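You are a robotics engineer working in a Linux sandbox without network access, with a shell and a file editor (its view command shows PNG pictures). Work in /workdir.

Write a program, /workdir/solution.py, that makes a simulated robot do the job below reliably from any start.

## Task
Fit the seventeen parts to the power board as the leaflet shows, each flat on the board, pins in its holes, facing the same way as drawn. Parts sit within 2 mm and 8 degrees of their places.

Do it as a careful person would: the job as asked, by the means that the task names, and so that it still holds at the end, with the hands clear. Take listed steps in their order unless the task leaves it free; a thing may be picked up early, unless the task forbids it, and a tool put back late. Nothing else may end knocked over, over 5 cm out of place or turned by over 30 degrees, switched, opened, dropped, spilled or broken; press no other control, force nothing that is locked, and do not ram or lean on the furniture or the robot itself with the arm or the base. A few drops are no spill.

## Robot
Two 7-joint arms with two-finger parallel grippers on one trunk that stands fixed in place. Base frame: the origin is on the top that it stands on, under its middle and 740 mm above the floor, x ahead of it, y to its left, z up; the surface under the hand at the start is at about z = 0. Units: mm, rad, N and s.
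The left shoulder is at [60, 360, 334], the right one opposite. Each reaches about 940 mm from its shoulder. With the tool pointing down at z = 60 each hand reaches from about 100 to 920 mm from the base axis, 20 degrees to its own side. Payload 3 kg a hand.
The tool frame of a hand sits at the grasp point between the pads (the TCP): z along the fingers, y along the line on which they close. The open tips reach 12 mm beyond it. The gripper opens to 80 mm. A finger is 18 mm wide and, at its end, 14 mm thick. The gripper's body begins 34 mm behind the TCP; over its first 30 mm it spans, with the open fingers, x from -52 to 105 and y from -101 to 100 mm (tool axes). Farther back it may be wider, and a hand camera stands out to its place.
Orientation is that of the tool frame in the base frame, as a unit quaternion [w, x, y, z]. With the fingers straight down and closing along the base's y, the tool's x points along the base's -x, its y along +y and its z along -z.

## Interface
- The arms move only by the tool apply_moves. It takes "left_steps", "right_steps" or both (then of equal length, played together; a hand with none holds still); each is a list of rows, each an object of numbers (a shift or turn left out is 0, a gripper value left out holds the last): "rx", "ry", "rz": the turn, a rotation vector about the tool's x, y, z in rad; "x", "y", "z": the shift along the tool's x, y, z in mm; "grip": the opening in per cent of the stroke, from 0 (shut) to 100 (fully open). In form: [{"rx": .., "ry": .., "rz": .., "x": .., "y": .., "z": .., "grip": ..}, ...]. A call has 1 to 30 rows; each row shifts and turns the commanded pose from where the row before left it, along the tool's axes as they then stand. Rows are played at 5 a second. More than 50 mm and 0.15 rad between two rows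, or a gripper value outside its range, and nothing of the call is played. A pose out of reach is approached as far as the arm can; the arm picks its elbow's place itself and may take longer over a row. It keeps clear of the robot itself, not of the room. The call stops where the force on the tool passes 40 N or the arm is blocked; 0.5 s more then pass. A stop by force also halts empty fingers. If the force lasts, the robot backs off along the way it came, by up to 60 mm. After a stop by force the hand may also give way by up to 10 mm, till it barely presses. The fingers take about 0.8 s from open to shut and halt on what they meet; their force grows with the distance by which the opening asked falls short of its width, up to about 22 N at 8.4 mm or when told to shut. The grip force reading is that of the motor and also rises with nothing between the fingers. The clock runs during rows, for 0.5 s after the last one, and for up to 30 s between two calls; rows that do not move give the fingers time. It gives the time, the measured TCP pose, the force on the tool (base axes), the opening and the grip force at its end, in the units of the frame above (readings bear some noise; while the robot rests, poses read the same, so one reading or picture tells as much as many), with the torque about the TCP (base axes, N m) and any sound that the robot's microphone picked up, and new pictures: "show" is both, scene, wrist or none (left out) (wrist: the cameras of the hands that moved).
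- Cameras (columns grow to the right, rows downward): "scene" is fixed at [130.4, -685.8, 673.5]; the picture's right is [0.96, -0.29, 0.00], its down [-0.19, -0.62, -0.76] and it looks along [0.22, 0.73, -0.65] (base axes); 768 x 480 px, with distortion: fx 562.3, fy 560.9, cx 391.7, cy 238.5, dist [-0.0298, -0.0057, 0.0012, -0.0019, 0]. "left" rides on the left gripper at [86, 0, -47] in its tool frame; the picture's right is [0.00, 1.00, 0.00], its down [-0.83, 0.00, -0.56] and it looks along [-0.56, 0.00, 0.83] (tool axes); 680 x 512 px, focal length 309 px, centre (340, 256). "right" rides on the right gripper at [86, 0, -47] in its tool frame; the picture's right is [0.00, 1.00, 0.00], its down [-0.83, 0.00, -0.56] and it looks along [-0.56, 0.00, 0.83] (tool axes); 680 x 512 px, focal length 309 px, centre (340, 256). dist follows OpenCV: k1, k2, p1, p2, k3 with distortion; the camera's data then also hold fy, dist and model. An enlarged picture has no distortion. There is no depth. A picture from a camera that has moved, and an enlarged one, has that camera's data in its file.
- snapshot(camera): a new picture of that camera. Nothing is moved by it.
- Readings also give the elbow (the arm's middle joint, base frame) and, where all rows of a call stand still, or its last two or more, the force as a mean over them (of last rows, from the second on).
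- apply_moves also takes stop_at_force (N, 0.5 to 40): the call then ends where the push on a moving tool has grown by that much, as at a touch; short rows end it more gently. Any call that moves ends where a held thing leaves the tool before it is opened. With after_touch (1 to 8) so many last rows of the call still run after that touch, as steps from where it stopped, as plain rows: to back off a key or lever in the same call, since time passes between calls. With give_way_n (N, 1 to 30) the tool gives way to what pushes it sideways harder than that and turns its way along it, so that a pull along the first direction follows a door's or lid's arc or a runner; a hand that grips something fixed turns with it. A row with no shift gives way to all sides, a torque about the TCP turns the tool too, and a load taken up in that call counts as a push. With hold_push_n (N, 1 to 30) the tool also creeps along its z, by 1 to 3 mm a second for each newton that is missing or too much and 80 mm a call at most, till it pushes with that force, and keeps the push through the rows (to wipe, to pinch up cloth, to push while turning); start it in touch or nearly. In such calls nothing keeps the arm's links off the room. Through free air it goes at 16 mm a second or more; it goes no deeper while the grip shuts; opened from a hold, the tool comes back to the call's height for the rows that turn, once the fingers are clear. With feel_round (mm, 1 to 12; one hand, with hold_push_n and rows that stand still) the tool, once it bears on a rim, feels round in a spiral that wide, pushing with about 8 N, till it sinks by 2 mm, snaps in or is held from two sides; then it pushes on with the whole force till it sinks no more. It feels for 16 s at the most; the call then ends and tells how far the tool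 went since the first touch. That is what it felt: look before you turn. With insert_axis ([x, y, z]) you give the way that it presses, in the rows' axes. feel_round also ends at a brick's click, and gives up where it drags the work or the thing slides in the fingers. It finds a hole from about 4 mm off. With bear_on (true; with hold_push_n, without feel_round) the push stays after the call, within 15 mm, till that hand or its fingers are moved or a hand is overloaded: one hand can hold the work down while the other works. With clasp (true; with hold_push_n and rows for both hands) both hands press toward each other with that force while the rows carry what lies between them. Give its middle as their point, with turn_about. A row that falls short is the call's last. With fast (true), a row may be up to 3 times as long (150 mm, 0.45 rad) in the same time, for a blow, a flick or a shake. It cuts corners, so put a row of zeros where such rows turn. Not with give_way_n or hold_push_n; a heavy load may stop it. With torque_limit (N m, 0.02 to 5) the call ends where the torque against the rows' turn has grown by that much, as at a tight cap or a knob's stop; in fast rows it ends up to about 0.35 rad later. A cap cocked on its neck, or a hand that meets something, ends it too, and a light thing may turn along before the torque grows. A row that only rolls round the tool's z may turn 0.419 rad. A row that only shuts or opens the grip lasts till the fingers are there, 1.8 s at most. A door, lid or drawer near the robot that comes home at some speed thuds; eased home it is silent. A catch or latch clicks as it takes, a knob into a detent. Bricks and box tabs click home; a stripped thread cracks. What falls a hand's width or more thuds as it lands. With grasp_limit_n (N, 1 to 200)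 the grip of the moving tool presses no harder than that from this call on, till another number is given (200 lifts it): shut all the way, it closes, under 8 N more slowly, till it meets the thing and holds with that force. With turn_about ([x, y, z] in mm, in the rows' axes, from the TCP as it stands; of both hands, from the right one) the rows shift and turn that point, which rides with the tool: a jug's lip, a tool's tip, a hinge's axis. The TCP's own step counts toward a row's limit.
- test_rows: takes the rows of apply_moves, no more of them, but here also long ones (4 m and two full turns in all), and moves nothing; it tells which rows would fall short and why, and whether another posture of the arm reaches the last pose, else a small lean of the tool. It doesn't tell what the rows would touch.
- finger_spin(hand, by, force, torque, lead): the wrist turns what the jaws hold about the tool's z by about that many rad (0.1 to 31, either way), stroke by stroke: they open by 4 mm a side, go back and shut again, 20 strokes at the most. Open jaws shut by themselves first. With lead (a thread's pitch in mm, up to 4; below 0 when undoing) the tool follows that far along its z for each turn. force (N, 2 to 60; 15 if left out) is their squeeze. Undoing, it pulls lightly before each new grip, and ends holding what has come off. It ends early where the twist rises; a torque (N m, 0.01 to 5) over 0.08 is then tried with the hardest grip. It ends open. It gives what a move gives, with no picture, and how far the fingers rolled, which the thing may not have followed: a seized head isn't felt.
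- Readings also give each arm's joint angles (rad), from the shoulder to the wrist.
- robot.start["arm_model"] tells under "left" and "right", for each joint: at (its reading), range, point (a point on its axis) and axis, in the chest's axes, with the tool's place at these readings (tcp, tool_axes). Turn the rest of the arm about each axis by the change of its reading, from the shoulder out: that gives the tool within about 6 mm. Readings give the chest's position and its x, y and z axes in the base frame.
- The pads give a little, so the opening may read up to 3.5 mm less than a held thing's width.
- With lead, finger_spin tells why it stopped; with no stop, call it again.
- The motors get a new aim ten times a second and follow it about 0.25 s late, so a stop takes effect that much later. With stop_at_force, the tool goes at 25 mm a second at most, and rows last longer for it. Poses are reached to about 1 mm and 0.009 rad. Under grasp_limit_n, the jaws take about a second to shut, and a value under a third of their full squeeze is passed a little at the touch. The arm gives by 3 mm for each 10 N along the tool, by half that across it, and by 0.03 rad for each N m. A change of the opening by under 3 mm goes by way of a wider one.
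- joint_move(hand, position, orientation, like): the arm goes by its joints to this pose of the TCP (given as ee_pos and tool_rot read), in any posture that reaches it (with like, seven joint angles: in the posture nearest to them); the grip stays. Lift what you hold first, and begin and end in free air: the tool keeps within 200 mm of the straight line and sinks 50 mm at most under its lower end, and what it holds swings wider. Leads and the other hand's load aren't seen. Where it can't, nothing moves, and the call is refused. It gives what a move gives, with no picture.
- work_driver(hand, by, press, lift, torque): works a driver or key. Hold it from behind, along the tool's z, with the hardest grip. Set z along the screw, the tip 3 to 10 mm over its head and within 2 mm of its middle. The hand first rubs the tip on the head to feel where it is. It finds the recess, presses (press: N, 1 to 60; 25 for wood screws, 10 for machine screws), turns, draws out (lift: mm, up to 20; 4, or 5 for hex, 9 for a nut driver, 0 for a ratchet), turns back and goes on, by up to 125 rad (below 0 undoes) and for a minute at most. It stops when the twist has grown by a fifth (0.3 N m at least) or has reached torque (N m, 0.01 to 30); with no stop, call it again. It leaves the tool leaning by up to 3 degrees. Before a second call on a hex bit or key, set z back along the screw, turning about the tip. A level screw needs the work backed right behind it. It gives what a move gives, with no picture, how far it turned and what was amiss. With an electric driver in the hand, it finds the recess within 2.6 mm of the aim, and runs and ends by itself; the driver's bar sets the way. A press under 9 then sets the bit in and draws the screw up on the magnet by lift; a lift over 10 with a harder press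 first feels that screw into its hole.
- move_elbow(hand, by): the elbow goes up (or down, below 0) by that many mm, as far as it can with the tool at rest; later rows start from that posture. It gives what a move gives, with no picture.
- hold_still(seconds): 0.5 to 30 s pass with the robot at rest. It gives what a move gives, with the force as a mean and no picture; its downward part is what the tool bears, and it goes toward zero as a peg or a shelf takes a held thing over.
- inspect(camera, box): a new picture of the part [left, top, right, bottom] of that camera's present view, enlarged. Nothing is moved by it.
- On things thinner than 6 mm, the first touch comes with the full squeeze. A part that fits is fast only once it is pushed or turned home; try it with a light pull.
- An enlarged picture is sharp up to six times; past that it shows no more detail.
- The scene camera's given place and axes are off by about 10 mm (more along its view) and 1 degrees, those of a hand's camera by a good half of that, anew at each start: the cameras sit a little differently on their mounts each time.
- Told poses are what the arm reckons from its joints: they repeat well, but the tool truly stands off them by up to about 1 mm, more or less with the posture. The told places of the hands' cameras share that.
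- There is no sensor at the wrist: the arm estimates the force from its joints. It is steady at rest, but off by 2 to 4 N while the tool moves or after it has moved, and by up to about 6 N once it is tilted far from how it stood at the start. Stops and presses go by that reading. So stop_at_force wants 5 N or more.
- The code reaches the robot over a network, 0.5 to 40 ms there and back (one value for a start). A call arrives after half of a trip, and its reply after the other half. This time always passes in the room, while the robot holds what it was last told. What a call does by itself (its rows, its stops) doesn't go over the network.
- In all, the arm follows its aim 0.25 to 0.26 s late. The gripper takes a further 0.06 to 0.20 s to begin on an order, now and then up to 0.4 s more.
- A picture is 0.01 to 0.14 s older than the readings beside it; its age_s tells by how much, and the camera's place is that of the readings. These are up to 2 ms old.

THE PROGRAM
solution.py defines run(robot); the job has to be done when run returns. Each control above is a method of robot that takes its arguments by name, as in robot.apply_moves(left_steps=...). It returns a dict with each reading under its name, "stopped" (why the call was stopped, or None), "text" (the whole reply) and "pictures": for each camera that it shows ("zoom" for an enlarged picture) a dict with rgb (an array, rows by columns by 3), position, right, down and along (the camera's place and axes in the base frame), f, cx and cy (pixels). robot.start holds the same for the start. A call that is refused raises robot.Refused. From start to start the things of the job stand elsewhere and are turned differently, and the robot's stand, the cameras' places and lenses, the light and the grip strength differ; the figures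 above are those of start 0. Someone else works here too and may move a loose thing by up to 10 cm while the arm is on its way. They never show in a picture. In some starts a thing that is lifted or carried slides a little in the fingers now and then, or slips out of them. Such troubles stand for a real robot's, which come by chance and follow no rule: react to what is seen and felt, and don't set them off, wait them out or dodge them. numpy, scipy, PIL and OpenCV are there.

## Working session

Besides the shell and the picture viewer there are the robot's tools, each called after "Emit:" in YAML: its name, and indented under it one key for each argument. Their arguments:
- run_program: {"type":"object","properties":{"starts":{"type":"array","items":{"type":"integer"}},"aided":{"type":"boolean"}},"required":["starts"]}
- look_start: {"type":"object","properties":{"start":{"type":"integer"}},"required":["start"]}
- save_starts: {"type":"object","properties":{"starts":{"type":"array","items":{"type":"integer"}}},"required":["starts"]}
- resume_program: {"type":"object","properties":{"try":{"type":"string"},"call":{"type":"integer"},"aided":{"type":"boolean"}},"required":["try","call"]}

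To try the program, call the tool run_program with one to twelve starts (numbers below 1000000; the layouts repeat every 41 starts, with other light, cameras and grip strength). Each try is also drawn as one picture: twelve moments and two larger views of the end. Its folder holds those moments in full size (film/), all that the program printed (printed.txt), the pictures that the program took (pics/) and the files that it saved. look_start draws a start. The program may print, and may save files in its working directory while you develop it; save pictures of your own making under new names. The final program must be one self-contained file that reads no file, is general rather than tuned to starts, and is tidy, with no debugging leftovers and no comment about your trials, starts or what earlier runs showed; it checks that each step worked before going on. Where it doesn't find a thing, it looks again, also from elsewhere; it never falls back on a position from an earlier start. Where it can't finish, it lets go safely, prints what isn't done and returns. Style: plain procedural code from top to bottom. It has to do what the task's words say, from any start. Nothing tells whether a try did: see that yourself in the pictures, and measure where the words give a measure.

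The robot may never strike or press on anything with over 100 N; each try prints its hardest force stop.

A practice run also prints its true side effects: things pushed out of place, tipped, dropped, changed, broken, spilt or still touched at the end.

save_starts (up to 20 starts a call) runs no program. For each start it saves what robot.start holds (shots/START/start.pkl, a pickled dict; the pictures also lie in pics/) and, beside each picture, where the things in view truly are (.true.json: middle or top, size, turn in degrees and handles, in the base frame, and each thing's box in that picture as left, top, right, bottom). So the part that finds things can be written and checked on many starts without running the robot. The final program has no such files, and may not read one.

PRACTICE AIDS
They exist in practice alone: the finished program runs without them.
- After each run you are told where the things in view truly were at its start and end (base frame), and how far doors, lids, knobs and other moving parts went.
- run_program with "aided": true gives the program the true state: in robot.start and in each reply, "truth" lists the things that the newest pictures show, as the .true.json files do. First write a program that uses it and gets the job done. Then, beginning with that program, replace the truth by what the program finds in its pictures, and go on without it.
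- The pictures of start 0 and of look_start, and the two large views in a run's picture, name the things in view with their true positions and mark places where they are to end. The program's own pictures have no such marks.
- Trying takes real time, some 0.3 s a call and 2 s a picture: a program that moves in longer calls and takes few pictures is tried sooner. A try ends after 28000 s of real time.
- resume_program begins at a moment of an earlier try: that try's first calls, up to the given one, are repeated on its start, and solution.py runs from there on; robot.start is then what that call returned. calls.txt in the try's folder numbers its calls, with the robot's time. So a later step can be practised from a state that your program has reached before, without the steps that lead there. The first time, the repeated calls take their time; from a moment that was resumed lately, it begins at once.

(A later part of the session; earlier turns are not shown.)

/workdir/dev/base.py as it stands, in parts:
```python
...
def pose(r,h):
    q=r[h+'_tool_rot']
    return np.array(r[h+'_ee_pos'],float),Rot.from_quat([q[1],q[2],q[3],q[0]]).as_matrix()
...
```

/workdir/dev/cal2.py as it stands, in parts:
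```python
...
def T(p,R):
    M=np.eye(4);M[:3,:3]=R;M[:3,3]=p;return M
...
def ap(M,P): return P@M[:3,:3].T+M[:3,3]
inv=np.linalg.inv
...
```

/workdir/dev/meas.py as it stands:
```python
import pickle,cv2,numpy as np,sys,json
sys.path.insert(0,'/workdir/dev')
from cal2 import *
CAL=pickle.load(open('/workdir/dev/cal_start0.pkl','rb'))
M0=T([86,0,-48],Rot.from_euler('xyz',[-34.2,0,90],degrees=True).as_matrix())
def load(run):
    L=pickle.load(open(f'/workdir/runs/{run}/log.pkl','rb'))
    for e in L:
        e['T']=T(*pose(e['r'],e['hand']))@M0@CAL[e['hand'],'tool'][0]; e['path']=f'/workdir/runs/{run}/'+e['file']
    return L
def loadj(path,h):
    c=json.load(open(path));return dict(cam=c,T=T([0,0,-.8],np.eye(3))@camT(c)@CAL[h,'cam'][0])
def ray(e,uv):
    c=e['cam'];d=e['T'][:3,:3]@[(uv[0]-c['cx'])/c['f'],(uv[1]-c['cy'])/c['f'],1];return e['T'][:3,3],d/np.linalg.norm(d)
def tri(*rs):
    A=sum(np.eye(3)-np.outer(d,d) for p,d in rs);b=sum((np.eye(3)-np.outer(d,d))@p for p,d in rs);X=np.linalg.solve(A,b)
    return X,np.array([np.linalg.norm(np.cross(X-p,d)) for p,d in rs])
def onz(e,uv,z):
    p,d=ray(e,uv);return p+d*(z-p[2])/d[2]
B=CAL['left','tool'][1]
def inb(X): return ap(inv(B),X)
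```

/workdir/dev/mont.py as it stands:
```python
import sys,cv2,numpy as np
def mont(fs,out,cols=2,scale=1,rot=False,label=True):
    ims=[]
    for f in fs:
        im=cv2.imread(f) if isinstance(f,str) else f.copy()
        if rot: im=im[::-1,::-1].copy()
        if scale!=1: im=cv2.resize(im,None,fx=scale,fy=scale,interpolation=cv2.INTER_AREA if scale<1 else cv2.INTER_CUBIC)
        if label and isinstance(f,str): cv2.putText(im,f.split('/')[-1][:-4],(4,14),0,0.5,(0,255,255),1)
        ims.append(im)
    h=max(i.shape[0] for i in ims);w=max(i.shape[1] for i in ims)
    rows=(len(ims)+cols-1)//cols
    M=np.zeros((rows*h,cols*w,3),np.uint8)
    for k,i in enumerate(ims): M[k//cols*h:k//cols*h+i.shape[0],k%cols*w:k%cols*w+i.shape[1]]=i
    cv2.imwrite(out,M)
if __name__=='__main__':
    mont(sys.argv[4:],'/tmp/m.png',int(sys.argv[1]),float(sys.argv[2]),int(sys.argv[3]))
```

Emit:
run_program:
  starts: [0]
  aided: true

```text
start 0: the program ran to its end; ended at 119 s after 83 calls; force stops 0; side effects: none; picture: runs/007_start0/film.png
truly, at the start (base frame, mm): heat sink middle [253.0, 431.0, 16.0], turned 28.0 degrees; heat sink middle [474.0, 347.0, 7.0], turned 95.0 degrees; transformer middle [321.0, 476.0, 18.0], turned -9.0 degrees; striped relay middle [221.0, 307.0, 10.0], turned -38.0 degrees; striped relay middle [201.0, 382.0, 11.0], turned -106.0 degrees; striped relay middle [173.0, 234.0, 11.0], turned -25.0 degrees; terminal block middle [359.0, 227.0, 7.0], turned 32.0 degrees; terminal block middle [201.0, 418.0, 7.0], turned 86.0 degrees; terminal block middle [233.0, 236.0, 7.0], turned -13.0 degrees; can capacitor middle [171.0, -71.0, 11.0], turned -46.0 degrees; can capacitor middle [353.0, -247.0, 32.0], turned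 -155.0 degrees; ring choke middle [368.0, -327.0, 15.0], turned 51.0 degrees; film capacitor middle [217.0, -90.0, 6.0], turned 90.0 degrees; film capacitor middle [221.0, 75.0, 6.0], turned 116.0 degrees; round buzzer middle [419.0, -212.0, 8.0], turned -76.0 degrees; wide white socket middle [225.0, 147.0, 10.0], turned 64.0 degrees
truly, at the end (base frame, mm): heat sink middle [474.0, 347.0, 7.0], turned 95.0 degrees; transformer middle [321.0, 476.0, 18.0], turned -9.0 degrees; striped relay middle [221.0, 307.0, 10.0], turned -38.0 degrees; striped relay middle [201.0, 382.0, 11.0], turned -106.0 degrees; striped relay middle [173.0, 234.0, 11.0], turned -25.0 degrees; terminal block middle [359.0, 227.0, 7.0], turned 32.0 degrees; terminal block middle [233.0, 236.0, 7.0], turned -13.0 degrees; can capacitor middle [353.0, -247.0, 32.0], turned -155.0 degrees; ring choke middle [312.0, 48.0, 35.0], turned 90.0 degrees; film capacitor middle [217.0, -90.0, 6.0], turned 90.0 degrees; film capacitor middle [221.0, 75.0, 6.0], turned 116.0 degrees; round buzzer middle [315.0, 12.0, 28.0], turned -90.0 degrees; wide white socket middle [225.0, 147.0, 10.0], turned 64.0 degrees; small red socket middle [210.0, -168.0, 5.0], turned -19.0 degrees; pink kitting pad middle [310.0, -164.0, 9.0], turned -92.0 degrees; leaflet middle [558.0, 78.0, 133.0], turned -79.0 degrees
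................................................................................................................................................................................................................................................................................................................................................................................................................................................................................................................................................................................................................................................................................................................................................................................................................................................................................................................................................................................................................................................................................................................................................................................................................................................................................................................................................................................................................................................................................................................................................................................................................................................................................................................................................................................................................................................................................................................................................................................................................................................................................................................................................................................................................................................................................................................................................................................................................................................................................................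...................................................................................................
```

```bash
cd /workdir; head -n -1 runs/007*/printed.txt; python3 dev/mont.py 4 0.7 0 runs/007*/v0*.png
```

```text
down err [-0.4 -0.2 46.2] z 74.2 [ 0.4  0.1 -0.1] F [-1.7, -0.5, 0.1] w 48.1 0.1 t 1.0 1.8 []
shut err [-0.5 -0.1 46.2] z 74.2 [0.4 0.1 0.1] F [-1.2, -0.5, 0.2] w 0.0 16.2 t 1.3 1.0 []
open err [-0.5 -0.1 46.1] z 74.1 [ 0.4  0.1 -0.1] F [-0.9, -0.5, 0.2] w 47.8 0.0 t 1.3 0.9 []
down err [-0.6  0.4 46.3] z 76.3 [-0.2  0.1  0.2] F [-1.3, 0.1, 1.0] w 47.8 0.0 t 0.9 1.7 []
shut err [-0.6  0.6 46.2] z 76.2 [-0.2  0.1  0.1] F [-1.7, -0.7, 0.7] w 0.0 16.6 t 1.2 1.0 []
lift err [ 0.   0.3 47.1] z 147.1 [-0.2 -0.1  0.3] F [-2.0, -1.0, -0.1] w 0.0 16.8 t 0.9 0.7 []
hover err [-36.8 387.1  40. ] z 150.6 [ -0.2  -0.  -73.5] F [-1.9, -0.9, -0.9] w 0.0 16.7 t 0.7 0.6 []
pins touch at 100.57000000000001
over 4 err [-36.9 383.1  47. ] z 150.6 [ -0.2  -0.  -73.5] F [-1.8, -0.7, -0.8] w 0.0 16.6 t 0.8 0.7 []
   press err [-36.8 383.1  57.4] z 150.0 [ -0.2  -0.  -73.5] F [-1.9, -0.5, -0.8] w 0.0 16.6 t 2.7 2.9 []
over 3 err [-35.2 383.9  57.4] z 161.0 [ -0.2  -0.  -73.5] F [-1.4, -0.2, -0.5] w 0.0 16.2 t 0.9 0.8 []
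   press err [-35.6 383.8  56.5] z 149.1 [ -0.2  -0.  -73.5] F [-2.1, 1.5, 0.6] w 0.0 16.2 t 2.7 2.1 []
over 2.5 err [-35.6 384.3  57.3] z 160.9 [ -0.2  -0.  -73.5] F [-1.5, 0.4, 1.1] w 0.0 16.6 t 0.9 0.7 []
   press err [-35.4 384.4  57.4] z 150.0 [ -0.2  -0.  -73.5] F [-2.5, 1.3, 1.6] w 0.0 16.4 t 2.7 2.2 []
over 2 err [-35.  384.8  57.3] z 160.9 [ -0.2  -0.  -73.5] F [-2.2, -0.3, 1.3] w 0.0 16.4 t 0.9 1.7 []
   press err [-34.7 384.8  57.7] z 150.3 [ -0.2  -0.  -73.5] F [-3.2, -0.3, -0.3] w 0.0 16.5 t 2.7 2.0 []
over 1.5 err [-33.8 385.   57.8] z 161.4 [ -0.2  -0.  -73.5] F [-2.2, -0.9, -1.0] w 0.0 16.7 t 0.9 0.7 []
   press err [-33.7 385.2  57.4] z 150.0 [ -0.2  -0.  -73.5] F [-1.0, -1.7, -0.2] w 0.0 16.0 t 2.7 2.6 []
over 1 err [-33.9 385.5  57.6] z 161.2 [ -0.2  -0.  -73.5] F [-1.3, -1.1, -1.1] w 0.0 16.4 t 0.9 0.9 []
   press err [-33.4 385.8  57.8] z 150.4 [ -0.2  -0.  -73.5] F [-1.0, -0.2, 0.5] w 0.0 16.2 t 2.7 2.0 []
over 0.5 err [-32.5 385.6  57.7] z 161.3 [ -0.2  -0.  -73.5] F [-0.5, -0.3, 0.8] w 0.0 16.4 t 0.9 0.8 []
   press err [-32.9 385.8  58.1] z 150.7 [ -0.1   0.1 -72.9] F [0.0, -1.8, 1.0] w 0.0 16.3 t 2.7 2.0 []
over 0 err [-32.9 386.4  57.8] z 161.4 [ -0.1   0.1 -72.9] F [-0.7, -2.4, -0.5] w 0.0 17.3 t 0.9 1.6 []
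   press err [-32.4 386.1  58. ] z 150.6 [ -0.1   0.1 -72.9] F [-1.9, 1.1, -0.8] w 0.0 16.7 t 2.7 2.3 []
push 12 err [-32.3 386.1  24.9] z 128.5 [ -0.1   0.1 -73. ] F [-2.4, -0.1, 0.5] w 0.0 15.9 t 2.3 2.0 []
push 20 err [ -0.6  -0.2 -10.9] z 117.6 [0. 0. 0.] F [-2.9, 0.3, 0.2] w 0.0 17.0 t 0.9 1.5 []
pull err [0.2 0.  0.5] z 124.1 [0. 0. 0.] F [-2.5, -1.4, 0.4] w 0.0 17.0 t 2.3 1.6 []
back err [ 0.3 -0.1  4.8] z 122.4 [0. 0. 0.] F [-1.5, -0.4, 0.1] w 0.0 16.4 t 1.7 1.2 []
open err [ 0.2 -0.1  4.8] z 122.4 [0. 0. 0.] F [-1.5, -0.3, -0.1] w 41.5 0.0 t 1.3 1.2 []
down err [-0.2 -1.  -0.1] z 22.9 [ 0.2 -0.1  0.1] F [-0.7, 0.0, 0.3] w 40.0 0.1 t 1.3 1.9 []
shut err [-0.3 -0.6 -0.3] z 22.7 [ 0.2 -0.1  0.1] F [0.2, 0.8, 0.0] w 12.2 21.8 t 1.2 1.3 []
hover err [-0.3  0.2 -0.5] z 48.2 [-0.1  0.1 -0.1] F [-0.7, -0.1, -0.4] w 12.2 22.1 t 2.2 4.0 []
pins touch at 46.7
feel err [-2.  -1.9 -7.3] z 41.4 [ 0.2 -0.3 -0.4] F [1.2, 1.1, 0.3] w 12.2 22.0 t 8.0 15.8 ['the right tool went since the first touch: [-2.1, -2.7, -4.7]', 'stopped in row 11 (right hand): it sank and bears again, or is held from two sides; the commanded pose is now the measured one']
open err [-0.1 -0.1 -0.1] z 41.3 [0. 0. 0.] F [1.2, 0.2, -0.1] w 24.4 0.0 t 0.9 0.9 []
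down err [ 0.1  0.4 -1.4] z 17.6 [-0.1  0.1 -0. ] F [-0.6, -0.2, 1.3] w 32.2 0.1 t 1.7 2.4 []
shut err [ 0.2  0.6 -0.5] z 18.5 [-0.1 -0.  -0. ] F [-0.7, 0.0, 0.2] w 15.9 21.9 t 1.1 1.1 []
hover err [ 0.3 -0.5  0.7] z 53.2 [-0.2 -0.2 -0.3] F [0.1, -0.1, 0.9] w 15.9 22.4 t 1.8 2.9 []
pins touch at 42.5
over 3 err [ 0.6 -0.3  0.4] z 45.9 [-0.2 -0.2 -0.3] F [-0.6, 1.0, 1.1] w 15.9 21.6 t 1.2 1.1 []
   press err [ 0.2 -0.1  7.7] z 42.2 [-0.2 -0.2 -0.3] F [-0.4, 0.3, 0.5] w 15.9 21.8 t 1.5 2.1 ["stopped in row 5 (right hand): the force on the tool changed by as much as was asked; the commanded pose now lies on the row's line, as far along as the tool got"]
over 2.5 err [-0.7 -0.2 -0.4] z 45.1 [ 0.2 -0.   0.2] F [-0.5, 0.3, 0.2] w 15.9 22.2 t 0.9 1.0 []
   press err [-0.7  0.5  7.6] z 42.1 [ 0.2 -0.   0.2] F [-0.7, -0.5, 2.0] w 15.9 22.1 t 1.7 2.7 ["stopped in row 6 (right hand): the force on the tool changed by as much as was asked; the commanded pose now lies on the row's line, as far along as the tool got"]
over 2 err [ 0.3 -0.7 -0.6] z 44.9 [-0.2  0.2  0.2] F [-1.6, 0.6, 0.3] w 15.9 22.4 t 0.8 1.1 []
   press err [ 0.2 -0.9  7.4] z 41.9 [-0.2  0.2  0.2] F [-0.3, 0.1, 0.3] w 15.9 22.1 t 1.6 1.7 ["stopped in row 5 (right hand): the force on the tool changed by as much as was asked; the commanded pose now lies on the row's line, as far along as the tool got"]
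over 1.5 err [ 0.6 -0.4  0. ] z 45.5 [-0.2  0.2  0.2] F [-0.6, 1.1, -0.6] w 15.9 22.4 t 0.9 1.1 []
   press err [0.8 1.4 2.9] z 37.4 [-0.2  0.2  0.2] F [-0.2, 0.5, 1.2] w 15.9 21.8 t 2.6 3.3 ["stopped in row 10 (right hand): the force on the tool changed by as much as was asked; the commanded pose now lies on the row's line, as far along as the tool got"]
open err [-0.6 -1.2 -0.1] z 37.3 [ 0.2 -0.3 -0.2] F [-0.6, -0.3, 0.0] w 22.9 0.0 t 1.2 1.0 []
[('transformer', [321.0, 476.0, 18.0], -9.0, 0, [0.0, 36.0]), ('ring choke', [312.0, 48.0, 35.0], 90.0, 0, [20.0, 50.0]), ('round buzzer', [315.0, 12.0, 28.0], -90.0, 0, [20.0, 36.0])]
```

View /tmp/m.png

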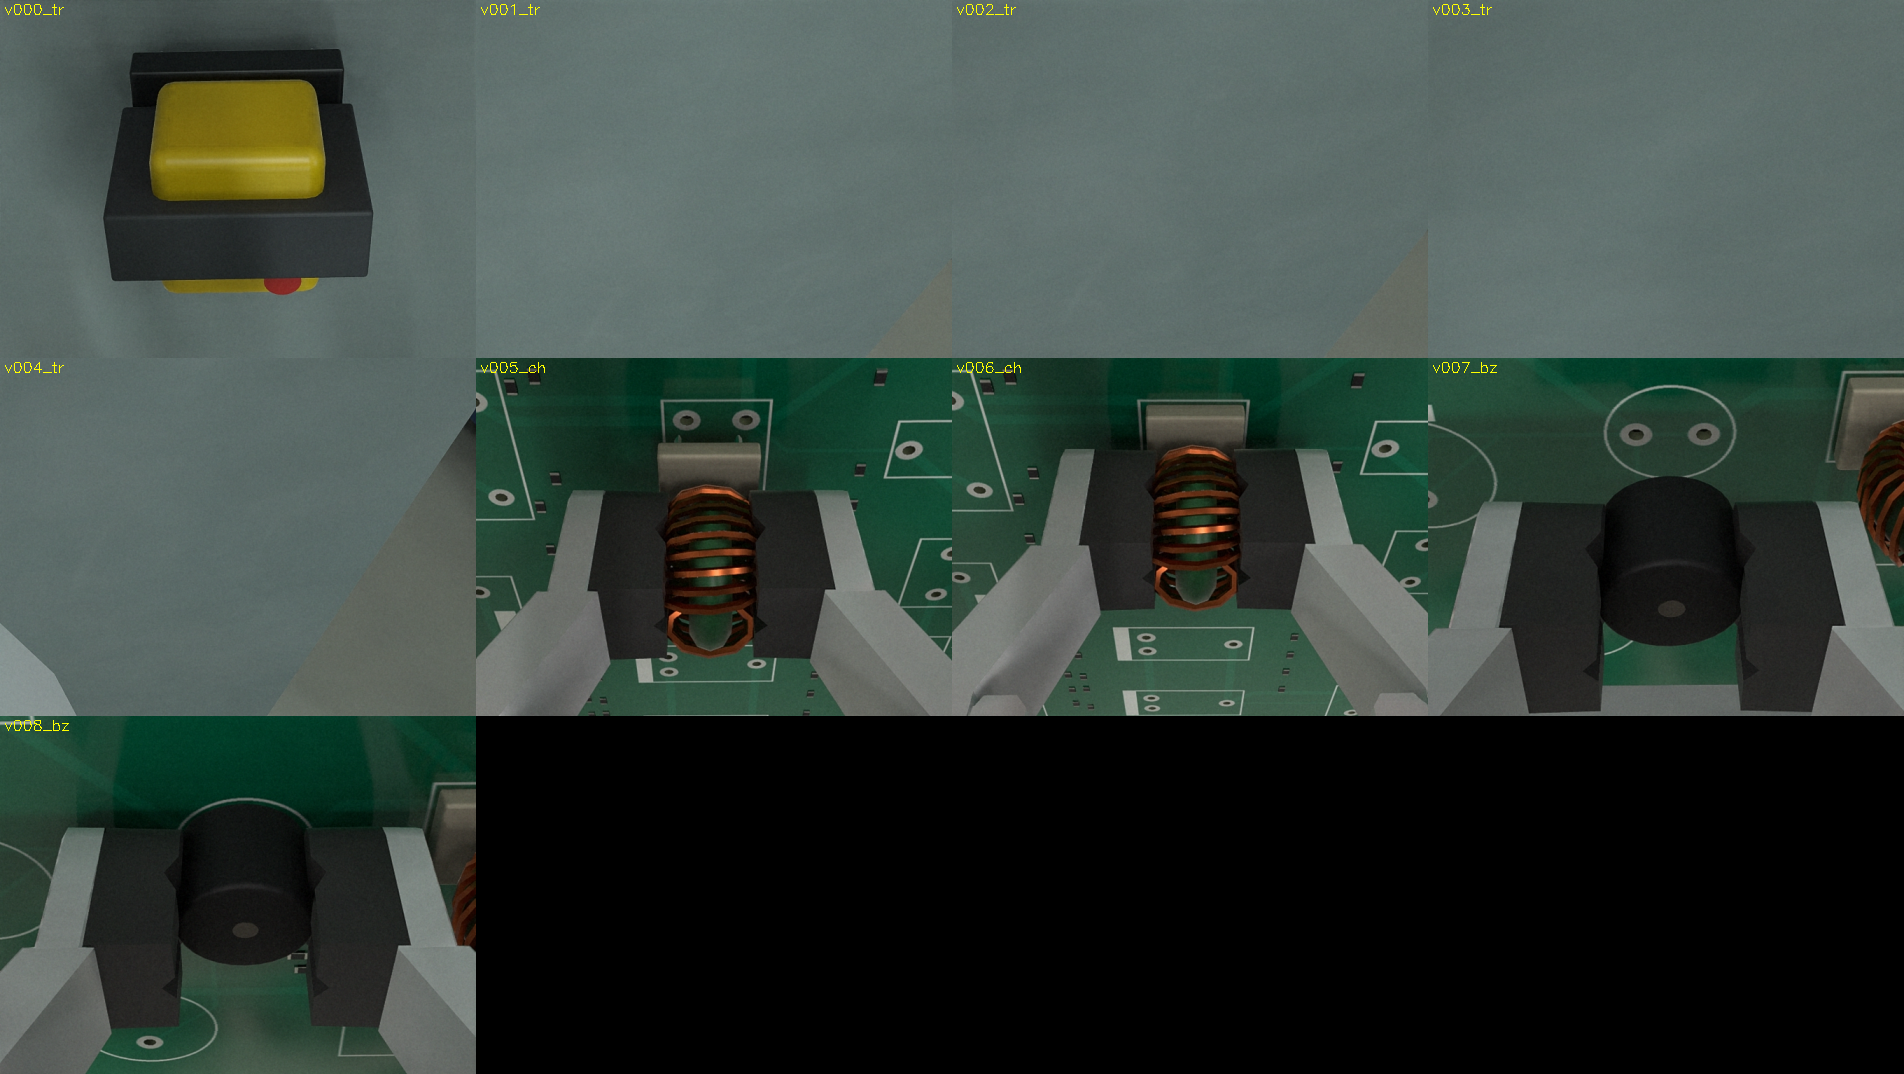

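```bash
cd /workdir && cat > /tmp/a.py <<'E'
import sys;sys.path.insert(0,'dev')
from meas import *
np.set_printoptions(precision=1)
L=load('004_start0')
def pl(i,xy,ax,val):
    e=L[i];Tt=T(*pose(e['r'],'left'));p,d=ray(e,(xy[0]%612/.9,xy[1]%461/.9));p=ap(inv(Tt),p);d=Tt[:3,:3].T@d
    return p+d*(val-p[ax])/d[ax]
print('cam',[pl(1,u,1,-13) for u in ((1104,198),(1138,247),(1091,279),(1058,230))])
print('box',[pl(1,u,1,-16) for u in ((743,190),(743,278),(797,190))])
print('palm',[pl(1,u,1,-92) for u in ((822,163),(926,163),(815,200),(935,200),(817,395))])
print('tip',[pl(2,u,1,-54) for u in ((1480,6),(1585,6),(1472,30),(1595,30),(1472,128),(1459,240),(1609,240))])
print('front',[pl(3,u,0,0) for u in ((60,625),(553,650),(203,850),(530,850),(270,620))],[pl(3,u,0,95) for u in ((266,672),(350,672))])
print('back',[pl(6,u,0,-52) for u in ((258,1112),(348,1112),(348,1218))])
print('finger',[pl(4,u,0,9) for u in ((763,504),(848,504),(763,604),(699,697),(699,770),(787,770),(782,705),(850,611))])
E
python3 /tmp/a.py
```

```text
cam [array([ 94.3, -13. , -49.7]), array([108.1, -13. , -69.8]), array([ 88.8, -13. , -82.7]), array([ 75.5, -13. , -62.6])]
box [array([-52.1, -16. , -45.3]), array([-52.3, -16. , -80.7]), array([-30.4, -16. , -45.5])]
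palm [array([-14.9, -92. , -34.6]), array([ 15.5, -92. , -34.8]), array([-17. , -92. , -45.5]), array([ 18.1, -92. , -45.7]), array([ -16.8,  -92. , -102.5])]
tip [array([ -7.3, -54. ,  12. ]), array([  7.8, -54. ,  11.9]), array([ -8.5, -54. ,   8.5]), array([  9.3, -54. ,   8.4]), array([ -8.6, -54. ,  -5.6]), array([-10.6, -54. , -21.8]), array([ 11.1, -54. , -21.9])]
front [array([   0. , -104.3,  -35.4]), array([ -0. , 105.4, -48.3]), array([   0. ,  -44.7, -131.7]), array([   0. ,   94.7, -133.6]), array([  0. , -15.2, -34.2])] [array([ 95. , -12. , -49.6]), array([ 95. ,  12.2, -49.8])]
back [array([-52. ,  15.8, -44.5]), array([-52. , -15.8, -44.7]), array([-52. , -15.6, -81.8])]
finger [array([  9. , -26. ,  11.2]), array([  9. , -11.5,  11.1]), array([  9. , -26.2,  -5.9]), array([  9. , -37.3, -21.6]), array([  9. , -37.4, -34.1]), array([  9. , -22.4, -34.3]), array([  9. , -23.1, -23.2]), array([  9. , -11.3,  -7.2])]
```

```bash
cd /workdir; ls; ls dev runs shots; cat dev/base.py dev/exp.py dev/kin.py
```

```text
dev
pics
runs
shots
solution.py
start0
dev:
base.py
cal0.py
cal1.py
cal2.py
cal_start0.pkl
exp.py
kin.py
meas.py
mont.py

runs:
002_start1
003_start0
004_start0
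005_start0
006_start0
006_start11
006_start4
007_start0

shots:
0
1
10
11
2
3
4
5
6
7
8
9
import numpy as np, cv2, pickle, time
from scipy.spatial.transform import Rotation as Rot
S={}
def pose(r,h):
    q=r[h+'_tool_rot']
    return np.array(r[h+'_ee_pos'],float),Rot.from_quat([q[1],q[2],q[3],q[0]]).as_matrix()
def rows_to(p0,R0,p1,R1,step=45,turn=0.14,grip=None):
    rv=Rot.from_matrix(R0.T@R1).as_rotvec()
    n=int(max(1,np.ceil(np.linalg.norm(p1-p0)/step),np.ceil(np.linalg.norm(rv)/turn)))
    rows=[];R=R0
    for i in range(n):
        d=R.T@(p1-p0)/n
        row=dict(zip(('x','y','z','rx','ry','rz'),map(float,[*d,*(rv/n)])))
        if grip is not None: row['grip']=grip
        rows.append(row); R=R@Rot.from_rotvec(rv/n).as_matrix()
    return rows
def go(robot,h,p1,R1,step=45,grip=None,**kw):
    p0,R0=pose(S['r'],h)
    rows=rows_to(p0,R0,np.array(p1,float),R1,step=step,grip=grip)
    for i in range(0,len(rows),30):
        S['r']=robot.apply_moves(**{h+'_steps':rows[i:i+30]},**kw)
        if S['r']['stopped']: print('STOP',S['r']['text']); break
    p,R=pose(S['r'],h)
    print('go',h,np.round(p1,1),'err',np.round(p-p1,2),np.round(Rot.from_matrix(R1.T@R).as_rotvec(),4),S['r']['clock'],S['r'][h+'_contact_force'])
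    return S['r']
DOWN=np.array([[-1,0,0],[0,1,0],[0,0,-1.]])
def rz(a): return Rot.from_euler('z',a,degrees=True).as_matrix()
def ry(a): return Rot.from_euler('y',a,degrees=True).as_matrix()
def rx(a): return Rot.from_euler('x',a,degrees=True).as_matrix()
def campose(c,yaw=0,tilt=34):
    R=rz(yaw)@DOWN@ry(tilt)
    return np.array(c,float)-R@np.array([86,0,-47.]),R
def proj(c,P):
    d=np.atleast_2d(P)-np.array(c['position'])
    z=d@np.array(c['along'])
    return np.stack([c['cx']+c['f']*(d@np.array(c['right']))/z,c['cy']+c['f']*(d@np.array(c['down']))/z],1),z
def told(h):
    p,R=pose(S['r'],h)
    return dict(position=p+R@[86,0,-47],right=R[:,1],down=R@[-.8275,0,-.5615],along=R@[-.5615,0,.8275],f=308.7,cx=340,cy=256)
def zoom(robot,h,P,size):
    (uv,),(z,)=proj(told(h),P)
    w=max(680/6,308.7*size/z*680/512)/2; hh=w*512/680
    u=np.clip(uv[0],w,680-w);v=np.clip(uv[1],hh,512-hh)
    r=robot.inspect(camera=h,box=[float(u-w),float(v-hh),float(u+w),float(v+hh)])
    return r['pictures']['zoom']
LOG=[]
def keep(tag,h,c):
    c=dict(c); n=len(LOG)
    cv2.imwrite(f'v{n:03d}_{tag}.png',c.pop('rgb')[:,:,::-1])
    LOG.append(dict(tag=tag,hand=h,cam=c,file=f'v{n:03d}_{tag}.png',r={k:v for k,v in S['r'].items() if k not in('pictures','text')}))
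    pickle.dump(LOG,open('log.pkl','wb'))
def lookat(P,dist,yaw,tilt):
    R=rz(yaw)@DOWN@ry(tilt)
    c=np.array(P,float)-dist*(R@[-.5615,0,.8275])
    return c-R@np.array([86,0,-47.]),R
AIM={}
def note(r): return [l for l in r['text'].split('\n') if not l.startswith(('left','right','chest','clock','stops so'))]
def mv(robot,h,p1,R1=None,step=45,grip=None,wait=0,say='',**kw):
    p0,R0=AIM.get(h) or pose(S['r'],h)
    if R1 is None: R1=R0
    p1=np.array(p1 if p1 is not None else p0,float)
    rows=rows_to(p0,R0,p1,R1,step=step,grip=grip)+[{'x':0}]*wait
    t0=time.time();c0=S['r']['clock']
    S['r']=r=robot.apply_moves(**{h+'_steps':rows},**kw)
    p,R=pose(r,h)
    AIM[h]=(p,R) if r['stopped'] or 'hold_push_n' in kw else (p1,R1)
    if say: print(say,'err',np.round(p-p1,1),'z',p[2],np.degrees(Rot.from_matrix(R1.T@R).as_rotvec()).round(1),'F',r[h+'_contact_force'],'w',r[h+'_grip_width'],r[h+'_grip_force'],'t',round(r['clock']-c0,1),round(time.time()-t0,1),[n[:260] for n in note(r)])
    return r
import numpy as np
from scipy.spatial.transform import Rotation as Rot
LOW = np.array([-2.862, -1.728, -2.862, 0.105, -2.862, -0.576, -3.648])
HIGH = np.array([2.862, 1.728, 2.862, 3.037, 2.862, 3.124, 2.077])
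SIDE={'left':1,'right':-1}
CHAIN=[((0,0,0),2),((0,0,0),1),((0,0,316),2),((82.5,0,0),1),((-82.5,0,384),2),((0,0,0),1),((-88,0,207.1),2)]
def links(hand,q):
    q=np.asarray(q,float)
    T=np.eye(4);T[:3,3]=[60,360*SIDE[hand],334]
    out=[]
    for i,(off,ax) in enumerate(CHAIN):
        a=q[...,i]*(-SIDE[hand] if ax==2 else 1)
        M=np.zeros(q.shape[:-1]+(4,4));j,k=(ax+1)%3,(ax+2)%3
        M[...,j,j]=M[...,k,k]=np.cos(a);M[...,k,j]=np.sin(a);M[...,j,k]=-np.sin(a);M[...,ax,ax]=M[...,3,3]=1;M[...,:3,3]=off
        T=T@M;out.append(T)
    return np.stack(out,-3)
```

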